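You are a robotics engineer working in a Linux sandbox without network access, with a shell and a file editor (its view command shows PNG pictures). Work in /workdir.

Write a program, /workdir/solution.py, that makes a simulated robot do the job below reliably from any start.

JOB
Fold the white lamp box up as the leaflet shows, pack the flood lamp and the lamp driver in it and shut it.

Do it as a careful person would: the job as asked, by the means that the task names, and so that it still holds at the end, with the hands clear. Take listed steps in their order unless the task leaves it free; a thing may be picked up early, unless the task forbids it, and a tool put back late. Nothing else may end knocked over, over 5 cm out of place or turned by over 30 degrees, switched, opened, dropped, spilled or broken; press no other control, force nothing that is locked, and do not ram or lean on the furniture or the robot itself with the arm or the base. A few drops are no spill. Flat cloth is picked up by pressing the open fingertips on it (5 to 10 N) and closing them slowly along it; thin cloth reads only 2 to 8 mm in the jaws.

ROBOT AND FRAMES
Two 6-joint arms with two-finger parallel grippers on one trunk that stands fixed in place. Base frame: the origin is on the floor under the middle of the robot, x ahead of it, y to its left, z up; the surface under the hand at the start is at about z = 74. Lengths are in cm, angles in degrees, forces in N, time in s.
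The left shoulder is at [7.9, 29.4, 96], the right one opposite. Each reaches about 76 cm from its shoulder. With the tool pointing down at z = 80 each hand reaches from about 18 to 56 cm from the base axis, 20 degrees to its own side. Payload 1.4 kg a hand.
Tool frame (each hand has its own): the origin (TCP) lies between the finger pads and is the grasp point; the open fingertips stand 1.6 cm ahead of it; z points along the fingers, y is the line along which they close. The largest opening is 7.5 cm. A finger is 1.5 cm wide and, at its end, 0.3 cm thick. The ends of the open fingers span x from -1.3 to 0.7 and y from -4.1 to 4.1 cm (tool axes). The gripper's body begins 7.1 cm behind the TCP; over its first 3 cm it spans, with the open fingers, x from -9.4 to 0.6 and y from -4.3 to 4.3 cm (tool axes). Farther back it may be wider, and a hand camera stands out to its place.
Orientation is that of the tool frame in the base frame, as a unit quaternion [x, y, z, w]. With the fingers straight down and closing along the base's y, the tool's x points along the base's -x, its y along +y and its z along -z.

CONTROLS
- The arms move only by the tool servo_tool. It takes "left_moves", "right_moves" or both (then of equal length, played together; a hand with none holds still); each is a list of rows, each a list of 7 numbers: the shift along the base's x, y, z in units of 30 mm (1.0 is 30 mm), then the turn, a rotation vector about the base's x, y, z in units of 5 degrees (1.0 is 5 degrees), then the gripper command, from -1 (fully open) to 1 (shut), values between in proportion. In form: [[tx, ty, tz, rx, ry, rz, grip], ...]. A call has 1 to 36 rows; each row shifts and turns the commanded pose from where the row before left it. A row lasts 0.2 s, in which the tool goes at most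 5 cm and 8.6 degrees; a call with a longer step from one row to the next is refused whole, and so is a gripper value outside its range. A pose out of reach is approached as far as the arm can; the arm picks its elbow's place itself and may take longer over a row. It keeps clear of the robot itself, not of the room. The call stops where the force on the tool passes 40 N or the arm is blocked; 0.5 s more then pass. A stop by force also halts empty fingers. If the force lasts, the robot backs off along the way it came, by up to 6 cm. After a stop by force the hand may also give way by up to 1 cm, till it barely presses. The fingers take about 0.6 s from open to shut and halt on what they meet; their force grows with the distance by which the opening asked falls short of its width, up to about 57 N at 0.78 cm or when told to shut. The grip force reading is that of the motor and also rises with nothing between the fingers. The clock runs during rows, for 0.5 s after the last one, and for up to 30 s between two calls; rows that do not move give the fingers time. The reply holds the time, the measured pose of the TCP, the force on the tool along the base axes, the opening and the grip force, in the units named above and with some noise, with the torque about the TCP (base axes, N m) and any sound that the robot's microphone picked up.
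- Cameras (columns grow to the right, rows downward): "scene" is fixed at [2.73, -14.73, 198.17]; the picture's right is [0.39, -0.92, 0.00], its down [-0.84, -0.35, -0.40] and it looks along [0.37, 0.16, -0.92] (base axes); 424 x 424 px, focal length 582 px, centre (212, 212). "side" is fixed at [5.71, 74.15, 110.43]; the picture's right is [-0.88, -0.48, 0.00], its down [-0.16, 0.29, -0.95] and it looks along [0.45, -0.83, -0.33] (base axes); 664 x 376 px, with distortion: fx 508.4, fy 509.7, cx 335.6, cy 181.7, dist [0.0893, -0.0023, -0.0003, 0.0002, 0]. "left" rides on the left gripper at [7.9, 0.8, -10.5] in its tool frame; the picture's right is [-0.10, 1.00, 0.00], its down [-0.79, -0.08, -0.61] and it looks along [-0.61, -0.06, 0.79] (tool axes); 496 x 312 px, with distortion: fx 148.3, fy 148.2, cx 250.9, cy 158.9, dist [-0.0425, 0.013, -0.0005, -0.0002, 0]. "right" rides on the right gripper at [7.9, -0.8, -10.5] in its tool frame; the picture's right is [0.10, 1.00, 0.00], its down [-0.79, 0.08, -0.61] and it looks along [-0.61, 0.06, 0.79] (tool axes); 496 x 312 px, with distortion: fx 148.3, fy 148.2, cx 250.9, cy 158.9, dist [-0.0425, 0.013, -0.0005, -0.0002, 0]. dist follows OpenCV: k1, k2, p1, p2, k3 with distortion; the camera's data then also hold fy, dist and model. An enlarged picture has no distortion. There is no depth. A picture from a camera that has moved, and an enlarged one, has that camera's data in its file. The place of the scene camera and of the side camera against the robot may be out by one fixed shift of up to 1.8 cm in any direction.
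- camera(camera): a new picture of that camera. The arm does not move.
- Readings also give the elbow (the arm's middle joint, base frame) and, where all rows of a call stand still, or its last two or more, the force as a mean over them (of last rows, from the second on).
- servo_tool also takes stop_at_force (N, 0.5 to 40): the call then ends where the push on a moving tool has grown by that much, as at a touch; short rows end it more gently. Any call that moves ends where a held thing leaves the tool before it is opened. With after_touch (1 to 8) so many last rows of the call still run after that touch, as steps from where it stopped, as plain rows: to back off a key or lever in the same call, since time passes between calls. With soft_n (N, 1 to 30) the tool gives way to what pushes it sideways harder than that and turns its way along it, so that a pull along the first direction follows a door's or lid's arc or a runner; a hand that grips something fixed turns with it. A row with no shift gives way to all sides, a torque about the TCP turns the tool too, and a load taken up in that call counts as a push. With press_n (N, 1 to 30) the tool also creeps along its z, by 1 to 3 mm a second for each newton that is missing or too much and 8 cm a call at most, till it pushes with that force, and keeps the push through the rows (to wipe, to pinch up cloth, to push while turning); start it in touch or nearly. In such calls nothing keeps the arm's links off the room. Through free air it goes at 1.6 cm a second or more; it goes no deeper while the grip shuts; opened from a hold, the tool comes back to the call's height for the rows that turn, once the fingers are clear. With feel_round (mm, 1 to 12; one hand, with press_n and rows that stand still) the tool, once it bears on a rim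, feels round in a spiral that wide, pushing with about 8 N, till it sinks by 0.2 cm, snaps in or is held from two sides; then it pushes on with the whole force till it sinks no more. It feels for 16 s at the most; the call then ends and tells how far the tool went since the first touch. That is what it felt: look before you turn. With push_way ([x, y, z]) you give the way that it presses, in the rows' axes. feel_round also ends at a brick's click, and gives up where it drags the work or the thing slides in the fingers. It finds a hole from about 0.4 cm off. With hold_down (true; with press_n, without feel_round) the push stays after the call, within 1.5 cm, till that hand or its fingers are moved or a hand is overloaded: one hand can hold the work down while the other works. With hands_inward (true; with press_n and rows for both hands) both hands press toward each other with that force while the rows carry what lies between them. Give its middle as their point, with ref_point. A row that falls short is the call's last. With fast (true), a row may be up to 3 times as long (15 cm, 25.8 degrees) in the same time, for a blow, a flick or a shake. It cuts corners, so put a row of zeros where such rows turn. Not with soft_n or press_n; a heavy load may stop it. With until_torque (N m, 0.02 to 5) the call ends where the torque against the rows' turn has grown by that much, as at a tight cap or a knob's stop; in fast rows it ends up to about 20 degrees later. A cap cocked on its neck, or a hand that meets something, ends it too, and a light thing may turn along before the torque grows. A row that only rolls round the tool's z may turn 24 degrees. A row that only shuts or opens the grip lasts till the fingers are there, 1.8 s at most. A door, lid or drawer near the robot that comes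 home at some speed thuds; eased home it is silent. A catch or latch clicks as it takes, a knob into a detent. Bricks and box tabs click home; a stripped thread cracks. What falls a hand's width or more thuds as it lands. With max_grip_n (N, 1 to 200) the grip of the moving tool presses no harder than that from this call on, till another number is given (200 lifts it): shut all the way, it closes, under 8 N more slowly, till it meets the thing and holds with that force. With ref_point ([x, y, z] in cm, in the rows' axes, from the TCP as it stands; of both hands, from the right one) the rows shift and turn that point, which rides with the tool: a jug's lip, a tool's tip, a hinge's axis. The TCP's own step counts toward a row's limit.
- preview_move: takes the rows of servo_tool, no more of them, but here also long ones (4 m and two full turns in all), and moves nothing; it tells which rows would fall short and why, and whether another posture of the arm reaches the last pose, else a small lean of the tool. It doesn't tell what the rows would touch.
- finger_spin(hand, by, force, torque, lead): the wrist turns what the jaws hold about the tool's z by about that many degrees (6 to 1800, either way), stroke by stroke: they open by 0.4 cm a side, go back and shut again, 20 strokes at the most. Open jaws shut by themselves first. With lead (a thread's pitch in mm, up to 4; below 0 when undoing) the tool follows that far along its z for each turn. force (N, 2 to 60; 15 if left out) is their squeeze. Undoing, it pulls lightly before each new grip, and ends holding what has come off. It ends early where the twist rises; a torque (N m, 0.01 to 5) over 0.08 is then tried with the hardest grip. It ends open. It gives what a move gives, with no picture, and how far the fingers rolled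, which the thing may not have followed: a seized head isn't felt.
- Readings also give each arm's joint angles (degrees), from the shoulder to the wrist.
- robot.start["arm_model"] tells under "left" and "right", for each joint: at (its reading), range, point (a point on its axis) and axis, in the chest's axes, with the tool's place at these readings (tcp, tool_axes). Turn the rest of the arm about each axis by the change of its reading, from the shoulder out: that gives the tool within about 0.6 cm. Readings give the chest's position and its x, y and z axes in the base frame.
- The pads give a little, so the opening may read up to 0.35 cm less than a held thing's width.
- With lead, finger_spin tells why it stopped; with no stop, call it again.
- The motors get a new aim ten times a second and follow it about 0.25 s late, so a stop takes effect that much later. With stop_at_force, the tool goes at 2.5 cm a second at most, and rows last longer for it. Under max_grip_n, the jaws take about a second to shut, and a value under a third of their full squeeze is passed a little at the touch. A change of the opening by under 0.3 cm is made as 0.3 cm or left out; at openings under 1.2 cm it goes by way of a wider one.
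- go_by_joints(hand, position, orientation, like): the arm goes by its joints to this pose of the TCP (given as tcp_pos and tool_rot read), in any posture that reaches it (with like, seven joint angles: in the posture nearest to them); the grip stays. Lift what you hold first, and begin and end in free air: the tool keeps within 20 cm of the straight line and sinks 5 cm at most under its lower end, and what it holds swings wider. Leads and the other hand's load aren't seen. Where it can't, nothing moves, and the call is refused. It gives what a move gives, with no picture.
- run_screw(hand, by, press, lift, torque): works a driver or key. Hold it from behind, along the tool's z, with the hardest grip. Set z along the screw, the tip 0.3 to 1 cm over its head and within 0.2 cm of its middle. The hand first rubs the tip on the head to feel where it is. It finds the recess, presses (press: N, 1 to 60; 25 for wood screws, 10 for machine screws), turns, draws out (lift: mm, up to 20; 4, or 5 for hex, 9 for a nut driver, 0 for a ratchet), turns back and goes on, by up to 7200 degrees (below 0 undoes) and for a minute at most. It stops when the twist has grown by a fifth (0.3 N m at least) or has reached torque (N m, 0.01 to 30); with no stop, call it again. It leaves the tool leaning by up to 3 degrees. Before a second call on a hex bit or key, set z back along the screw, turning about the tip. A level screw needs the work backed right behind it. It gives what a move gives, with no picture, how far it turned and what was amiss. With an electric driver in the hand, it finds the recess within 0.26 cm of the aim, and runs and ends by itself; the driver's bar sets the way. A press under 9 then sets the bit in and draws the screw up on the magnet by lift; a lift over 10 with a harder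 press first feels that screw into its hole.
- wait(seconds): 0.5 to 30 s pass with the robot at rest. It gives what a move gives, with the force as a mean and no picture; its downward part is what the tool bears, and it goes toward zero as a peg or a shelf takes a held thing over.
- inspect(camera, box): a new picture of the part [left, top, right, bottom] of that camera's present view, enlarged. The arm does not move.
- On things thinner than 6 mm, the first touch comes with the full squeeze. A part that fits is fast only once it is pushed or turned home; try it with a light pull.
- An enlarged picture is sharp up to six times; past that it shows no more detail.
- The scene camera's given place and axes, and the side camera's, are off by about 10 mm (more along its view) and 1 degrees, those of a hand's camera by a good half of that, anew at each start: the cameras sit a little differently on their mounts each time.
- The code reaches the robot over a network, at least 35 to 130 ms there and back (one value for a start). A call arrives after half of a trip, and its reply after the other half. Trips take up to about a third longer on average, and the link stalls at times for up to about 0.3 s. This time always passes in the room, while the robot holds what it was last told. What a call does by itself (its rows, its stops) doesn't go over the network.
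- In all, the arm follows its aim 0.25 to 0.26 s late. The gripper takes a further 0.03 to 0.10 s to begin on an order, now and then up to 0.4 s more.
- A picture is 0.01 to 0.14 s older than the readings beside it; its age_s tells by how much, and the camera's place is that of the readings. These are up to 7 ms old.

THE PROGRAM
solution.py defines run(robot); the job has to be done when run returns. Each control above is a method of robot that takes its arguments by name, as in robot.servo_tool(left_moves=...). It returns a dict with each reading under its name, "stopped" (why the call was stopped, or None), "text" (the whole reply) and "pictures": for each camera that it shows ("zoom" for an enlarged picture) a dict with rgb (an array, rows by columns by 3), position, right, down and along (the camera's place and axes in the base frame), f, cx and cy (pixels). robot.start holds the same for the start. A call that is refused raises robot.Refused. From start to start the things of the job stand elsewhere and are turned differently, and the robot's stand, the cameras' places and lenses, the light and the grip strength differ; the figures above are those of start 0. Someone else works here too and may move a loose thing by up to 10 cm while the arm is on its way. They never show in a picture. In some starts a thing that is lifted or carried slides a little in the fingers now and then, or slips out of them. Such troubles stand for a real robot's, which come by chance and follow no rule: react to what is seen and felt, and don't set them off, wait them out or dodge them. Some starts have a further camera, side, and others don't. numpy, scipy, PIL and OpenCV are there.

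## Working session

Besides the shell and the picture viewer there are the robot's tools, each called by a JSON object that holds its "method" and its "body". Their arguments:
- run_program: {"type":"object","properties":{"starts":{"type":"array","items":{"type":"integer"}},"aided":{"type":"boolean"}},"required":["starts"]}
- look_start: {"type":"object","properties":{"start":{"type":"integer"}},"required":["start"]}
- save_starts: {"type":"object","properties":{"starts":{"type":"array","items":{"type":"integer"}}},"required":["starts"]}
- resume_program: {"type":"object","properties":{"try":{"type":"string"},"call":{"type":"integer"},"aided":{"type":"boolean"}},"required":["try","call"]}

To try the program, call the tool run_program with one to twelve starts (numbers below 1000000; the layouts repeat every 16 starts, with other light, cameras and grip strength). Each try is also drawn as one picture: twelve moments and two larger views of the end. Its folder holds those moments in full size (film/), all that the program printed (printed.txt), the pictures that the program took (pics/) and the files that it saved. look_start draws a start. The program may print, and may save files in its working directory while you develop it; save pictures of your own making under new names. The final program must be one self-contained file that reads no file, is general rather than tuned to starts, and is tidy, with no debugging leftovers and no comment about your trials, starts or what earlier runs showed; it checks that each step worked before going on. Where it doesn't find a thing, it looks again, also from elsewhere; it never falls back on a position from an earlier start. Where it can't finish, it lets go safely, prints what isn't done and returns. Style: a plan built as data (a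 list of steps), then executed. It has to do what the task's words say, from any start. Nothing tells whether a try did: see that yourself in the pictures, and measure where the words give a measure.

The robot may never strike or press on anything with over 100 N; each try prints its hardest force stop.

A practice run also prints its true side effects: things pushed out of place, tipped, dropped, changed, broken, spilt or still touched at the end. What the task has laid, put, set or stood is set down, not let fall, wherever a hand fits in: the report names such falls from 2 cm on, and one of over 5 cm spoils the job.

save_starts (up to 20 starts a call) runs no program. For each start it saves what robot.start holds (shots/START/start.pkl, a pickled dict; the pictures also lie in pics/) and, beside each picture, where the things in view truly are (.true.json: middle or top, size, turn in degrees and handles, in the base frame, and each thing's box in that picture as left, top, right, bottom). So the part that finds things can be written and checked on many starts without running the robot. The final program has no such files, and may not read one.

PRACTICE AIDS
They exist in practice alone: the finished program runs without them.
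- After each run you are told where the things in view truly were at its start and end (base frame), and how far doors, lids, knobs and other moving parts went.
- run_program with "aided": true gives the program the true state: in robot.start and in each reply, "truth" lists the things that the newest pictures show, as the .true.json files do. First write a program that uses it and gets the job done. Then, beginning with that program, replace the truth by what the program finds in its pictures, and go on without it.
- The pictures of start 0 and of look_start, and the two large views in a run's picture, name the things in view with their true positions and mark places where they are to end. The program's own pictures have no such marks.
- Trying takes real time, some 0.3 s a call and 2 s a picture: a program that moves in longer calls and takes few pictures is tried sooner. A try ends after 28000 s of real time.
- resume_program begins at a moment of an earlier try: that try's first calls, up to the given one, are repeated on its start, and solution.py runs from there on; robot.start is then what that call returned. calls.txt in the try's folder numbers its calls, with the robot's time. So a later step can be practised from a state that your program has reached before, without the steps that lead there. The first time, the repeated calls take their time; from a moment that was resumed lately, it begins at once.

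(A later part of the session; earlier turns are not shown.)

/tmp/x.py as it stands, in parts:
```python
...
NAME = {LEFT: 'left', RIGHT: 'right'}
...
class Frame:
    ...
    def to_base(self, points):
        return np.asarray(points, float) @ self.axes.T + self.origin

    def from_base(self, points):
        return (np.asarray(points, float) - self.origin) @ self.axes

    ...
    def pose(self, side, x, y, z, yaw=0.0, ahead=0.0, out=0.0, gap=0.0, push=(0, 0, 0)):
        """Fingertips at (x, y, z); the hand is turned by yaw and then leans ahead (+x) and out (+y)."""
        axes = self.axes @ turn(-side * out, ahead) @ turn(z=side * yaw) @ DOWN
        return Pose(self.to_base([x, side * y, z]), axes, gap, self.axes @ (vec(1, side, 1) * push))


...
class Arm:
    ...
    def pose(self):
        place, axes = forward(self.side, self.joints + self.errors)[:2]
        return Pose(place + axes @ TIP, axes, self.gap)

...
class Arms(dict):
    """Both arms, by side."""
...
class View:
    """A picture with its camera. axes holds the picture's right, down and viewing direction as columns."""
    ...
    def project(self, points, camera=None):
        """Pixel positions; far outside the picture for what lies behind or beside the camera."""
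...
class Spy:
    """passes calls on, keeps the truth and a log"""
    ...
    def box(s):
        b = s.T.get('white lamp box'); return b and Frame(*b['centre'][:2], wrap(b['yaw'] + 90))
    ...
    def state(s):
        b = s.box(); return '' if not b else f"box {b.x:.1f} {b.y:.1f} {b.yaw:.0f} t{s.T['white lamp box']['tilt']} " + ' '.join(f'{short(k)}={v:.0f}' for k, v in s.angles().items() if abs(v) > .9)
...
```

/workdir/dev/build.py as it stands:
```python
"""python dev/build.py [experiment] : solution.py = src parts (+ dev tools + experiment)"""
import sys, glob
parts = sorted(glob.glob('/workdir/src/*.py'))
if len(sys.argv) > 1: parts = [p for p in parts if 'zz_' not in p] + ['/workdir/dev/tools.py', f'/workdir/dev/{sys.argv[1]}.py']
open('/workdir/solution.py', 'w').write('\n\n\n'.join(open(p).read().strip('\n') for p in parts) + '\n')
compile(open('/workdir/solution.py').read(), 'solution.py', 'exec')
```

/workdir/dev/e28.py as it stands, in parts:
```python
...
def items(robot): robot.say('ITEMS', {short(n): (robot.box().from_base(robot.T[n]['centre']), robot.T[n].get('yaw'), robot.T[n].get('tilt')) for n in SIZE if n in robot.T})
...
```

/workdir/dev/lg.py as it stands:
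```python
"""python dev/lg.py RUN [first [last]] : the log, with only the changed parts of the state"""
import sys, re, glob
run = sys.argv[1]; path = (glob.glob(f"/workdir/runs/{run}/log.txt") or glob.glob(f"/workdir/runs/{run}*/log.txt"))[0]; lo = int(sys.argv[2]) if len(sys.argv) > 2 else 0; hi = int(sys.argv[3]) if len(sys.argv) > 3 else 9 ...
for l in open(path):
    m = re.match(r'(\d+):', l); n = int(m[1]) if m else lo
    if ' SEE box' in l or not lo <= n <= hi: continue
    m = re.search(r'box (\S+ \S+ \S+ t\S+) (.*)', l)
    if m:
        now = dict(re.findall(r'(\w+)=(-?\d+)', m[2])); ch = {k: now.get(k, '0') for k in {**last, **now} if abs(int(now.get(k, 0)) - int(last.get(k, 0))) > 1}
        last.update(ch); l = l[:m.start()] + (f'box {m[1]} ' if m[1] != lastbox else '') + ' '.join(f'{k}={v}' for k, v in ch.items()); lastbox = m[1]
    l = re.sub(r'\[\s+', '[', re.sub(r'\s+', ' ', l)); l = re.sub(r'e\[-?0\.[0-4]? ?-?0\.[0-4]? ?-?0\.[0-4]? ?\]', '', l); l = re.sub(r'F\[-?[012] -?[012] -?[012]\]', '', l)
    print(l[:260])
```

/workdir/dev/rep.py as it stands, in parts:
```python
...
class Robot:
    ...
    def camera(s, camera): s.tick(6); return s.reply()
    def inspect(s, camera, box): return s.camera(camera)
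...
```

```bash
cd /workdir; cat dev/tools.py; cat dev/e34.py; python dev/lg.py 060_start205 150 200 | cut -c1-260
```

```text
import os, pickle, re, time
np.set_printoptions(precision=1, suppress=True, linewidth=220)
START = int(re.findall(r'start(\d+)', os.getcwd())[-1]) if 'start' in os.getcwd() else 0
def short(n): return ''.join(w[0] for w in n.split()) if ' ' in n else n
TRUE = {'front wall': 'front', 'back wall': 'back', 'lid': 'lid', 'tuck flap': 'tuck'}
for _n in NAME.values(): TRUE.update({f'{_n} {a}': f'{_n} {b}' for a, b in (('front ear',) * 2, ('back ear',) * 2, ('lid wing', 'wing'), ('outer wall', 'outer'), ('wall top', 'top'), ('inner wall', 'inner'))})
class Spy:
    """passes calls on, keeps the truth and a log"""
    def __init__(s, robot):
        s.r, s.start, s.Refused, s.T, s.log, s.n = robot, robot.start, robot.Refused, {}, open('log.txt', 'w'), 0; s.note(robot.start); s.clock = 0; s.last_cp = None
    def note(s, r):
        t = r.get('truth') or []
        for x in (t['things'] if isinstance(t, dict) else t): s.T[x['name']] = x
        s.clock = r.get('clock', getattr(s, 'clock', 0))
    def __getattr__(s, name):
        def call(**k):
            r = getattr(s.r, name)(**k); s.note(r); s.n += 1
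            odd = [l for l in r['text'].split('\n') if l and not l.startswith(('left_', 'right_', 'chest', 'clock', 'stops so far', 'truth')) and 'joints allow' not in l]
            if name in ('servo_tool', 'wait') and (odd or r['stopped']): s.say('  TEXT', (' | '.join(odd) or r['stopped'])[:230])
            return r
        return call
    def say(s, *a): print(f'{s.n}:{s.clock:.0f}s', *a, file=s.log, flush=True)
    def box(s):
        b = s.T.get('white lamp box'); return b and Frame(*b['centre'][:2], wrap(b['yaw'] + 90))
    def angles(s): return {v: s.T['white lamp box ' + k]['now'] for k, v in TRUE.items() if 'white lamp box ' + k in s.T}
    def state(s):
        b = s.box(); return '' if not b else f"box {b.x:.1f} {b.y:.1f} {b.yaw:.0f} t{s.T['white lamp box']['tilt']} " + ' '.join(f'{short(k)}={v:.0f}' for k, v in s.angles().items() if abs(v) > .9)
def tab(robot, name='right'):
    a = robot.angles(); o, t, i = (a[f'{name} {k}'] for k in ('outer', 'top', 'inner')); d = lambda a: vec(cos(a), sin(a))
    p = vec(8.584, .1) + 6.183 * d(o) + .492 * d(o + t) + 6.237 * d(o + t + i); robot.say(f'   tab {p[0]:.2f} {p[1]:.2f}', o, t, i)
def fr(f): return 'None' if f is None else f'({f.x:.1f},{f.y:.1f},{f.yaw:.1f})'
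def watch(job):
    """log every move"""
    move = job.arms.move
    def logged(ways, **k):
        ok = move(ways, **k); F = job.box or BASE
        with open('joints.pkl', 'ab') as f:
            for s in ways: a = job.arms[s]; pickle.dump((job.robot.n, s, a.wanted, a.lead, a.joints, a.aim.push, a.force, ok, a.gap), f)
        job.robot.say(' ', *[f"{NAME[s][0]}{F.from_base(job.arms[s].pose().tip)}e{job.arms[s].pose().tip - job.arms[s].aim.tip}F{job.arms[s].force.round().astype(int)}" for s in ways], job.robot.state()); return ok
    job.arms.move = logged
def keep(view, tag, job):
    d = {k: v for k, v in vars(view).items() if k in ('place', 'axes', 'focal', 'centre', 'lens', 'side', 'joints')}
    pickle.dump(dict(view=d, rgb=view.rgb.astype(np.uint8), clear=view.clear.astype(np.uint8), truth=dict(job.robot.T), box=job.box and (job.box.x, job.box.y, job.box.yaw), angles=dict(getattr(job, 'angles', {})), step=getattr(job.robot, 'step', 0) if 'step' in vars(job.robot) else -1, arms={s: (a.joints, a.errors, a.gap) for s, a in job.arms.items()}, gauge=(job.gauge.x, job.gauge.y, job.gauge.yaw) if hasattr(job, 'gauge') else None), open(f'v_{job.robot.n:03d}_{tag}.pkl', 'wb'))
def prepare(robot):
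    robot = Spy(robot); job = Job(robot); watch(job); job.survey(); say = robot.say
    say('blank', fr(job.box), 'true', fr(robot.box()), 'edge', job.table.edge, len(job.eyes.sightings), {short(n): (fr(i.frame), robot.T.get(n, {}).get('centre')) for n, i in job.items.items()})
    goal = job.blank_goal(); say('goal', fr(goal)); job.park(goal); say('parked', [robot.T.get(n, {}).get('centre') for n in SIZE])
    job.place_blank(goal); say('blank', fr(job.box), 'true', fr(robot.box()), len(job.eyes.sightings)); checkpoint(job, 'placed'); return robot, job

class _P(pickle.Pickler):
    def persistent_id(s, o):
        if isinstance(o, Spy): return 'robot'
        if isinstance(o, type) and globals().get(o.__name__) is o and o.__module__ == __name__: return o.__name__
        if isinstance(o, View) or type(o).__name__ == 'function' and o.__name__ == 'logged': return 'none'
def checkpoint(job, tag=''):
    with open(f'cp_{job.robot.n}.pkl', 'wb') as f:
        reading, job.arms.reading = job.arms.reading, None; _P(f).dump((job, job.robot.n, job.robot.T)); job.arms.reading = reading
    job.robot.say('CP', tag, job.robot.state())
def restore(robot, path):
    robot = Spy(robot)
    class U(pickle.Unpickler):
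        def persistent_load(s, k): return robot if k == 'robot' else None if k == 'none' else globals()[k]
    job, robot.n, T = U(open('/workdir/runs/' + path + '.pkl', 'rb')).load(); robot.T = {**T, **robot.T}; vars(job.arms).pop('move', None); watch(job); return robot, job
PICS = False
def true_see(job, *a, **k):
    """stands in for the tracker"""
    r = job.robot
    job.box, job.angles = r.box() or job.box, {**getattr(job, 'angles', {}), **r.angles()}
    if PICS:
        for side in NAME: keep(job.eyes.look(side), NAME[side], job)
    r.say('SEE', r.state())
Job.true_see = true_see
def snap(job, tag='', cam='scene', size=130):
    v = View(job.robot.start['pictures'][cam] if cam in job.robot.start['pictures'] else job.robot.camera(camera=cam)['pictures'][cam]); c = v.project(job.box.to_base([0, 0, 4])); h, w = v.light.shape
    x, y = int(np.clip(c[0] - size, 0, w - 2 * size)), int(np.clip(c[1] - size * .75, 0, h - size * 1.5))
    n = job.robot.n; im = job.robot.r.inspect(camera=cam, box=[x, y, x + 2 * size, y + int(size * 1.5)])['pictures']['zoom']['rgb']; job.robot.n += 1
    cv2.imwrite(f's_{n:03d}_{tag}.png', np.asarray(im)[..., ::-1])
class slow:
    """with slow(job): every pose is a call of its own"""
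    def __init__(s, job, cam=None, size=130): s.job, s.cam, s.size = job, cam, size
    def __enter__(s):
        s.move = move = s.job.arms.move
        def each(ways, **k):
            for n in range(max(map(len, ways.values()))):
                ok = move({side: [w[min(n, len(w) - 1)]] for side, w in ways.items()}, **k)
                if s.cam: snap(s.job, '', s.cam, s.size)
            return ok
        s.job.arms.move = each
    def __exit__(s, *a): s.job.arms.move = s.move
exec(open('/workdir/dev/e32.py').read())
def fresh(robot, path, n=None):
    global JOB
    start = robot.start; robot, job = restore(robot, path); job.usual = getattr(job, 'usual', ()); JOB = job
    ahead = job.table.bare | (job.table.grid[..., 0] < job.table.edge + 20) | (np.abs(job.table.grid[..., 1]) > 40)
    job.table.room_ahead = cv2.distanceTransform(np.uint8(ahead), cv2.DIST_L2, 5)
    if n:
        robot.n = n; job.hold = None
        for a in job.arms.values(): a.note(start); a.aim = a.pose(); a.rest()
    return robot, job
def run(robot):
    if START == 140: robot, job = fresh(robot, '054_start140/cp_56'); drive(robot, job, 1, 4)
    if START == 108: robot, job = fresh(robot, '054_start108/cp_150'); drive(robot, job, 2, 4)
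    if START == 127:
        robot, job = fresh(robot, '054_start127/cp_304', 320); job.box = Frame(37.9, 5.8, 16.3); job.see(); drive(robot, job, 32)
    if START == 104: robot, job = fresh(robot, '054_start104/cp_300'); job.see({'tuck': 65}, from_here=False); drive(robot, job, 30)
150:301s r[-2.7 -22.8 1. ] box 41.7 -1.4 -1 t0 front=89 back=92 tuck=3 lfe=97 lbe=93 rfe=94 rbe=86
151:303s r[-2.6 -22.7 -0.3]F[1 0 11] 
152:307s r[-2.5 -21. -0.2]e[-0. 0.6 -0.2]F[-3 -12 4] 
153:310s r[-2.5 -17.9 5.4]e[0. -1.4 0.6]F[-2 -4 6] rt=4 ri=60
154:312s r[-2.2 -24.4 4.8]e[0.3 -0.8 -0.2] rt=0 ri=27
156:312s SAW (40.2,-1.1,-0.7) err -0.3 0.0 -0.4 0.000/0.82 
156:312s DO 16 raise the right side wall 
157:317s r[-2.4 -19.2 2.4] 
158:319s r[-2. -18.7 3. ]e[0. 0.4 0.7]F[2 -1 3] box 41.7 -1.3 -1 t0 ri=41
159:323s r[-2.6 -15.3 8.9]e[-0.6 -0.5 -0.1] box 41.4 -1.5 -3 t3 back=82 rt=3 ri=22 ro=42
160:325s r[-1.4 -17.4 12.8]e[0.6 -0.3 0.6] box 41.3 -1.4 -4 t0 rt=1 ri=17
162:325s SAW (39.9,-0.9,-3.2) err -0.2 0.2 0.1 0.000/0.80 
162:325s DO 17 crease the top of the right side wall 
163:330s r[-1.8 -15.8 4.3] ro=38
164:333s r[-1.6 -6.6 7.8]e[0.1 -0. 0.8]F[0 -2 3] rbe=91 rt=16 ri=55 ro=90
165:336s r[-2.3 -6.4 5.3]e[-0.6 0.2 -0.8]F[3 0 19] rfe=92 rbe=89 rt=86 ri=44 ro=88
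167:342s r[-2. -11.4 8.8] rbe=86 rt=51 ro=49
169:342s SAW (39.8,-1.0,-3.2) err -0.3 0.1 0.1 0.000/0.86 
169:342s DO 18 roll the right side wall over the ears 
170:347s r[-1.7 -7.8 5.1] rbe=88 ro=81
171:351s r[-1.6 -7.9 2.9] box 41.3 -1.3 -4 t0 rfe=90 rt=85 ri=83 ro=90
172:353s TEXT stopped in row 3 (right hand): the held thing left the tool; the commanded pose is now the measured one 
173:354s l[-0.9 4.2 -0.2]e[-0.9 0.3 -0.4]F[-1 -2 16] box 41.3 -1.4 -4 t0 rbe=90 rt=72 ri=107
174:355s r[-1.6 -8.3 3.2] rt=74
175:356s r[-1.6 -8.3 3.2] 
176:358s r[-2.1 -8.3 2.8]F[2 0 14] 
177:360s r[-2.3 -8.4 2.6]e[-0.6 -0. -0.4]F[2 1 18] ri=105
178:361s TEXT heard: click 
178:361s r[-2.5 -8.5 2.3]e[-0.8 -0.1 -0.7]F[4 1 22] rt=89 ri=92
180:365s r[-1.6 -8.3 3. ] back=88 rt=91 ri=88
181:368s r[-3.1 -21.9 13.9] box 41.3 -1.3 -4 t0 
183:368s SAW (39.8,-0.9,-3.7) err -0.3 0.1 -0.4 0.000/0.82 
183:368s CP after 19 
183:368s DO 22 lift the end of the left side wall 
184:373s l[-4.6 21.7 13.3]e[-0.7 0.5 -0.7] 
187:378s r[-1.2 -4. 4.8] l[-3.1 21.4 14.2] 
188:379s r[-0.4 -3.9 1. ] 
189:381s r[-0.7 -3.9 0. ]F[2 2 11] 
191:381s SAW (39.7,-1.1,-3.8) err -0.4 -0.1 -0.5 0.002/0.75 
192:384s l[-2.9 22.7 0.6] box 41.3 -1.4 -4 t0 
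193:386s l[-2.8 22.7 -0.3]F[0 -1 12] 
194:390s l[-2.3 21.1 -0.2]e[0.1 -0.5 -0.2]F[-1 12 6] box 41.2 -1.4 -4 t0 
195:393s l[-2.5 17.3 5.5]e[0.1 0.8 0.7]F[-2 4 4] box 41.1 -1.9 -3 t0 lt=6 li=60
196:394s l[-1.9 24.2 4.9]e[0.6 0.5 -0.1] lt=0 li=27
198:394s SAW (39.4,-1.6,-3.4) err -0.5 0.1 -1.1 0.004/0.73 
198:394s DO 23 raise the left side wall 
199:397s l[-2.1 19. 2.2] 
200:399s l[-1.8 18.4 2.8]e[0.1 -0.7 0.5]F[-1 2 3] li=42
```

```bash
cd /workdir; cat > dev/e36.py <<'EOF'
def run(robot):
    robot = Spy(robot); arms = Arms(robot)
    r = robot.camera(camera='scene'); box = robot.box()
    print(robot.state())
    for s, a in arms.items(): print(NAME[s], box.from_base(a.pose().tip), a.force, a.gap)
    for cam in ('scene', 'side'):
        try: v = View(robot.camera(camera=cam)['pictures'][cam])
        except Exception as e: continue
        c = v.project(box.to_base([0, 0, 4])); h, w = v.light.shape; size = 110
        x, y = int(np.clip(c[0] - size, 0, w - 2 * size)), int(np.clip(c[1] - size * .75, 0, h - size * 1.5))
        robot.inspect(camera=cam, box=[x, y, x + 2 * size, y + int(size * 1.5)])
    robot.camera(camera='right')
EOF
python dev/build.py e36
```

```text
(no output)
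```

{"method": "resume_program", "body": {"try": "059_start205", "call": 167, "aided": true}}

```text
start 205: the program ran to its end; ended at 332 s after 6 calls; force stops 1, the hardest at 40 N; side effects: sales box is still touched; sales box right inner is still touched; picture: runs/063_start205/film.png
truly, at the start (base frame, cm): white lamp box middle [43.1, -17.1, 74.1], turned -166.0 degrees; flood lamp middle [36.1, 21.7, 75.2], turned 57.0 degrees; white lamp box inside top [43.2, -17.5, 74.2], turned -166.0 degrees; lamp driver middle [56.2, -45.1, 74.9], turned -107.0 degrees; white lamp box right outer wall middle [31.8, -19.9, 74.1], turned to -0.0 degrees (shut 90.0, open 0.0); white lamp box right wall top middle [28.6, -20.7, 74.1], turned to -0.0 degrees (shut 90.0, open 0.0); white lamp box right back ear middle [34.8, -27.4, 74.1], turned to 0.0 degrees (shut 90.0, open 0.0); white lamp box right inner wall middle [25.4, -21.5, 74.1], turned to -0.0 degrees (shut 90.0, open 0.0); white lamp box right front ear middle [30.9, -11.8, 74.1], turned to -0.0 degrees (shut 90.0, open 0.0); white lamp box right lid wing middle [37.3, -35.4, 74.1], turned to 0.0 degrees (shut 90.0, open 0.0); white lamp box back wall middle [45.1, -25.1, 74.1], turned to -0.0 degrees (shut 90.0, open 0.0); white lamp box front wall middle [41.2, -9.2, 74.1], turned to 0.0 degrees (shut 90.0, open 0.0); white lamp box lid middle [47.1, -32.9, 74.1], turned to -0.0 degrees (shut 90.0, open 0.0); white lamp box left front ear middle [51.5, -6.8, 74.1], turned to -0.0 degrees (shut 90.0, open 0.0); white lamp box tuck flap middle [48.9, -40.4, 74.1], turned to -0.0 degrees (shut 90.0, open 0.0); white lamp box left back ear middle [55.3, -22.3, 74.1], turned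 to 0.0 degrees (shut 90.0, open 0.0)
truly, at the end (base frame, cm): white lamp box middle [41.2, -1.4, 74.1], turned -94.0 degrees; flood lamp middle [42.0, 32.3, 75.2], turned 91.0 degrees; white lamp box inside top [41.6, -1.4, 74.2], turned -94.0 degrees; lamp driver middle [36.9, -46.6, 74.9], turned 178.0 degrees; white lamp box right wall top middle [40.6, -9.7, 80.5], turned to 17.2 degrees (shut 90.0, open 0.0); white lamp box right inner wall middle [40.8, -6.7, 81.4], turned to 58.4 degrees (shut 90.0, open 0.0); white lamp box left front ear middle [38.6, 6.9, 77.2], turned to 96.5 degrees (shut 90.0, open 0.0); white lamp box right front ear middle [37.5, -9.0, 77.2], turned to 102.7 degrees (shut 90.0, open 0.0); white lamp box right outer wall middle [40.6, -9.9, 77.2], turned to 91.1 degrees (shut 90.0, open 0.0); white lamp box left back ear middle [45.0, 6.5, 77.3], turned to 95.7 degrees (shut 90.0, open 0.0); white lamp box front wall middle [35.9, -1.0, 77.2], turned to 85.9 degrees (shut 90.0, open 0.0); white lamp box right back ear middle [43.9, -9.6, 77.3], turned to 96.6 degrees (shut 90.0, open 0.0); white lamp box left outer wall middle [42.0, 10.3, 74.1], turned to 0.1 degrees (shut 90.0, open 0.0); white lamp box back wall middle [46.7, -1.7, 77.2], turned to 82.9 degrees (shut 90.0, open 0.0); white lamp box right lid wing middle [47.0, -11.8, 85.3], turned to -0.1 degrees (shut 90.0, open 0.0); white lamp box left wall top middle [42.2, 13.6, 74.1], turned to 0.0 degrees (shut 90.0, open 0.0)
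truly, parts that move: white lamp box right outer wall turns from 90 (shut) to 0 (open) degrees: -0 at the start, -0.1 to 91.1 on the way, 91.1 at the end; white lamp box right wall top turns from 90 (shut) to 0 (open) degrees: -0 at the start, -0 to 17.7 on the way, 17.2 at the end; white lamp box right back ear turns from 90 (shut) to 0 (open) degrees: 0 at the start, -32.9 to 157.4 on the way, 96.6 at the end; white lamp box right inner wall turns from 90 (shut) to 0 (open) degrees: -0 at the start, -0 to 60.6 on the way, 58.4 at the end; white lamp box right front ear turns from 90 (shut) to 0 (open) degrees: -0 at the start, -28 to 169.9 on the way, 102.7 at the end; white lamp box right lid wing turns from 90 (shut) to 0 (open) degrees: 0 at the start, -0.1 to 0.4 on the way, -0.1 at the end; white lamp box back wall turns from 90 (shut) to 0 (open) degrees: -0 at the start, -0 to 154.2 on the way, 82.9 at the end; white lamp box front wall turns from 90 (shut) to 0 (open) degrees: 0 at the start, 0 to 153.4 on the way, 85.9 at the end
box 41.2 -1.4 -4 t0 front=86 back=83 lfe=96 lbe=96 rfe=103 rbe=97 ro=91 rt=18 ri=59
left [-1.4  3.7  0.5] [-0.7 -1.6 17.9] 0.0
right [-1.8 -6.   8.7] [-1. -1.  2.] 0.0
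```

{"method": "resume_program", "body": {"try": "059_start205", "call": 168, "aided": true}}

```text
start 205: the program ran to its end; ended at 335 s after 6 calls; force stops 0; side effects: sales box is still touched; sales box right roll is still touched; picture: runs/064_start205/film.png
truly, at the start (base frame, cm): white lamp box middle [43.1, -17.1, 74.1], turned -166.0 degrees; flood lamp middle [36.1, 21.7, 75.2], turned 57.0 degrees; white lamp box inside top [43.2, -17.5, 74.2], turned -166.0 degrees; lamp driver middle [56.2, -45.1, 74.9], turned -107.0 degrees; white lamp box right outer wall middle [31.8, -19.9, 74.1], turned to -0.0 degrees (shut 90.0, open 0.0); white lamp box right wall top middle [28.6, -20.7, 74.1], turned to -0.0 degrees (shut 90.0, open 0.0); white lamp box right back ear middle [34.8, -27.4, 74.1], turned to 0.0 degrees (shut 90.0, open 0.0); white lamp box right inner wall middle [25.4, -21.5, 74.1], turned to -0.0 degrees (shut 90.0, open 0.0); white lamp box right front ear middle [30.9, -11.8, 74.1], turned to -0.0 degrees (shut 90.0, open 0.0); white lamp box right lid wing middle [37.3, -35.4, 74.1], turned to 0.0 degrees (shut 90.0, open 0.0); white lamp box back wall middle [45.1, -25.1, 74.1], turned to -0.0 degrees (shut 90.0, open 0.0); white lamp box front wall middle [41.2, -9.2, 74.1], turned to 0.0 degrees (shut 90.0, open 0.0); white lamp box lid middle [47.1, -32.9, 74.1], turned to -0.0 degrees (shut 90.0, open 0.0); white lamp box left front ear middle [51.5, -6.8, 74.1], turned to -0.0 degrees (shut 90.0, open 0.0); white lamp box tuck flap middle [48.9, -40.4, 74.1], turned to -0.0 degrees (shut 90.0, open 0.0); white lamp box left back ear middle [55.3, -22.3, 74.1], turned to 0.0 degrees (shut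 90.0, open 0.0)
truly, at the end (base frame, cm): white lamp box middle [41.2, -1.3, 74.1], turned -94.0 degrees; flood lamp middle [42.0, 32.3, 75.2], turned 91.0 degrees; lamp driver middle [36.9, -46.6, 74.9], turned 178.0 degrees; white lamp box right wall top middle [40.6, -9.7, 80.3], turned to 88.6 degrees (shut 90.0, open 0.0); white lamp box right inner wall middle [40.8, -7.2, 78.3], turned to 42.8 degrees (shut 90.0, open 0.0); white lamp box right front ear middle [37.6, -9.4, 77.2], turned to 91.6 degrees (shut 90.0, open 0.0); white lamp box left front ear middle [38.6, 6.9, 77.2], turned to 96.5 degrees (shut 90.0, open 0.0); white lamp box right outer wall middle [40.6, -9.9, 77.2], turned to 90.1 degrees (shut 90.0, open 0.0); white lamp box left back ear middle [45.0, 6.5, 77.3], turned to 95.7 degrees (shut 90.0, open 0.0); white lamp box right back ear middle [43.9, -9.8, 77.3], turned to 92.3 degrees (shut 90.0, open 0.0); white lamp box front wall middle [35.9, -1.0, 77.2], turned to 86.1 degrees (shut 90.0, open 0.0); white lamp box left outer wall middle [42.0, 10.3, 74.1], turned to 0.1 degrees (shut 90.0, open 0.0); white lamp box back wall middle [46.6, -1.7, 77.2], turned to 83.1 degrees (shut 90.0, open 0.0); white lamp box right lid wing middle [47.0, -11.8, 85.3], turned to -0.1 degrees (shut 90.0, open 0.0); white lamp box left wall top middle [42.2, 13.6, 74.1], turned to 0.0 degrees (shut 90.0, open 0.0); white lamp box lid middle [47.6, -1.8, 85.2], turned to -0.2 degrees (shut 90.0, open 0.0)
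truly, parts that move: white lamp box right outer wall turns from 90 (shut) to 0 (open) degrees: -0 at the start, -0 to 91.1 on the way, 90.1 at the end; white lamp box right wall top turns from 90 (shut) to 0 (open) degrees: -0 at the start, -0 to 88.6 on the way, 88.6 at the end; white lamp box right back ear turns from 90 (shut) to 0 (open) degrees: 0 at the start, 0 to 96.6 on the way, 92.3 at the end; white lamp box right inner wall turns from 90 (shut) to 0 (open) degrees: -0 at the start, -0 to 58.7 on the way, 42.8 at the end; white lamp box right front ear turns from 90 (shut) to 0 (open) degrees: -0 at the start, -0 to 102.7 on the way, 91.6 at the end; white lamp box right lid wing turns from 90 (shut) to 0 (open) degrees: 0 at the start, -0.1 to 0 on the way, -0.1 at the end; white lamp box back wall turns from 90 (shut) to 0 (open) degrees: -0 at the start, -0 to 83.1 on the way, 83.1 at the end; white lamp box front wall turns from 90 (shut) to 0 (open) degrees: 0 at the start, 0 to 86.1 on the way, 86.1 at the end
box 41.2 -1.3 -4 t0 front=86 back=83 lfe=96 lbe=96 rfe=92 rbe=92 ro=90 rt=89 ri=43
left [-1.4  3.6  0.5] [-0.7 -1.7 16.9] 0.0
right [-2.4 -5.9  6.3] [ 1.4 -0.8 20.9] 0.0
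```

```bash
cd /workdir; ls runs/063_start205/pics runs/064_start205/pics | tail -40
```

```text
runs/063_start205/pics:
203_scene.json
203_scene.png
204_scene.json
204_scene.png
205_zoom.json
205_zoom.png
206_side.json
206_side.png
207_zoom.json
207_zoom.png
208_right.json
208_right.png

runs/064_start205/pics:
205_scene.json
205_scene.png
206_scene.json
206_scene.png
207_zoom.json
207_zoom.png
208_side.json
208_side.png
209_zoom.json
209_zoom.png
210_right.json
210_right.png
```

{"method": "resume_program", "body": {"try": "059_start205", "call": 174, "aided": true}}

```text
start 205: the program ran to its end; ended at 349 s after 6 calls; force stops 1, the hardest at 40 N; side effects: sales box is still touched; sales box right inner is still touched; picture: runs/065_start205/film.png
truly, at the start (base frame, cm): white lamp box middle [43.1, -17.1, 74.1], turned -166.0 degrees; flood lamp middle [36.1, 21.7, 75.2], turned 57.0 degrees; white lamp box inside top [43.2, -17.5, 74.2], turned -166.0 degrees; lamp driver middle [56.2, -45.1, 74.9], turned -107.0 degrees; white lamp box right outer wall middle [31.8, -19.9, 74.1], turned to -0.0 degrees (shut 90.0, open 0.0); white lamp box right wall top middle [28.6, -20.7, 74.1], turned to -0.0 degrees (shut 90.0, open 0.0); white lamp box right back ear middle [34.8, -27.4, 74.1], turned to 0.0 degrees (shut 90.0, open 0.0); white lamp box right inner wall middle [25.4, -21.5, 74.1], turned to -0.0 degrees (shut 90.0, open 0.0); white lamp box right front ear middle [30.9, -11.8, 74.1], turned to -0.0 degrees (shut 90.0, open 0.0); white lamp box right lid wing middle [37.3, -35.4, 74.1], turned to 0.0 degrees (shut 90.0, open 0.0); white lamp box back wall middle [45.1, -25.1, 74.1], turned to -0.0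 degrees (shut 90.0, open 0.0); white lamp box front wall middle [41.2, -9.2, 74.1], turned to 0.0 degrees (shut 90.0, open 0.0); white lamp box lid middle [47.1, -32.9, 74.1], turned to -0.0 degrees (shut 90.0, open 0.0); white lamp box left front ear middle [51.5, -6.8, 74.1], turned to -0.0 degrees (shut 90.0, open 0.0); white lamp box tuck flap middle [48.9, -40.4, 74.1], turned to -0.0 degrees (shut 90.0, open 0.0); white lamp box left back ear middle [55.3, -22.3, 74.1], turned to 0.0 degrees (shut 90.0, open 0.0)
truly, at the end (base frame, cm): white lamp box middle [41.5, -0.7, 74.1], turned -92.0 degrees; flood lamp middle [42.0, 32.3, 75.2], turned 91.0 degrees; lamp driver middle [36.9, -46.6, 74.9], turned 178.0 degrees; white lamp box right inner wall middle [41.1, -12.2, 76.8], turned to 19.3 degrees (shut 90.0, open 0.0); white lamp box left front ear middle [38.4, 7.5, 77.3], turned to 96.3 degrees (shut 90.0, open 0.0); white lamp box right front ear middle [37.8, -8.7, 77.3], turned to 95.7 degrees (shut 90.0, open 0.0); white lamp box right wall top middle [41.0, -15.2, 75.5], turned to 126.5 degrees (shut 90.0, open 0.0); white lamp box right outer wall middle [41.0, -12.3, 74.7], turned to 11.4 degrees (shut 90.0, open 0.0); white lamp box left back ear middle [45.2, 7.3, 77.4], turned to 95.4 degrees (shut 90.0, open 0.0); white lamp box front wall middle [35.9, -0.5, 77.1], turned to 81.0 degrees (shut 90.0, open 0.0); white lamp box right back ear middle [44.6, -9.2, 77.4], turned to 88.4 degrees (shut 90.0, open 0.0); white lamp box left outer wall middle [41.9, 11.0, 74.1], turned to 0.1 degrees (shut 90.0, open 0.0); white lamp box back wall middle [47.1, -0.9, 77.2], turned to 79.2 degrees (shut 90.0, open 0.0); white lamp box right lid wing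 middle [48.3, -11.0, 85.2], turned to -0.1 degrees (shut 90.0, open 0.0); white lamp box left wall top middle [42.0, 14.3, 74.1], turned to 0.0 degrees (shut 90.0, open 0.0); white lamp box lid middle [48.6, -0.9, 85.1], turned to 0.3 degrees (shut 90.0, open 0.0)
truly, parts that move: white lamp box right outer wall turns from 90 (shut) to 0 (open) degrees: -0 at the start, -0 to 91.1 on the way, 11.4 at the end; white lamp box right wall top turns from 90 (shut) to 0 (open) degrees: -0 at the start, -0 to 126.8 on the way, 126.5 at the end; white lamp box right back ear turns from 90 (shut) to 0 (open) degrees: 0 at the start, 0 to 96.6 on the way, 88.4 at the end; white lamp box right inner wall turns from 90 (shut) to 0 (open) degrees: -0 at the start, -0 to 58.7 on the way, 19.3 at the end; white lamp box right front ear turns from 90 (shut) to 0 (open) degrees: -0 at the start, -0 to 102.7 on the way, 95.7 at the end; white lamp box right lid wing turns from 90 (shut) to 0 (open) degrees: 0 at the start, -0.1 to 0 on the way, -0.1 at the end; white lamp box back wall turns from 90 (shut) to 0 (open) degrees: -0 at the start, -0 to 83.7 on the way, 79.2 at the end; white lamp box front wall turns from 90 (shut) to 0 (open) degrees: 0 at the start, 0 to 86.1 on the way, 81 at the end
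box 41.5 -0.7 -2 t0 front=81 back=79 lfe=96 lbe=95 rfe=96 rbe=88 ro=11 rt=126 ri=19
left [-1.6  3.3  0.5] [-0.9  1.  18.2] 0.0
right [ -1.5 -10.7   6.6] [ 0.4  0.5 -0.4] 5.67
```

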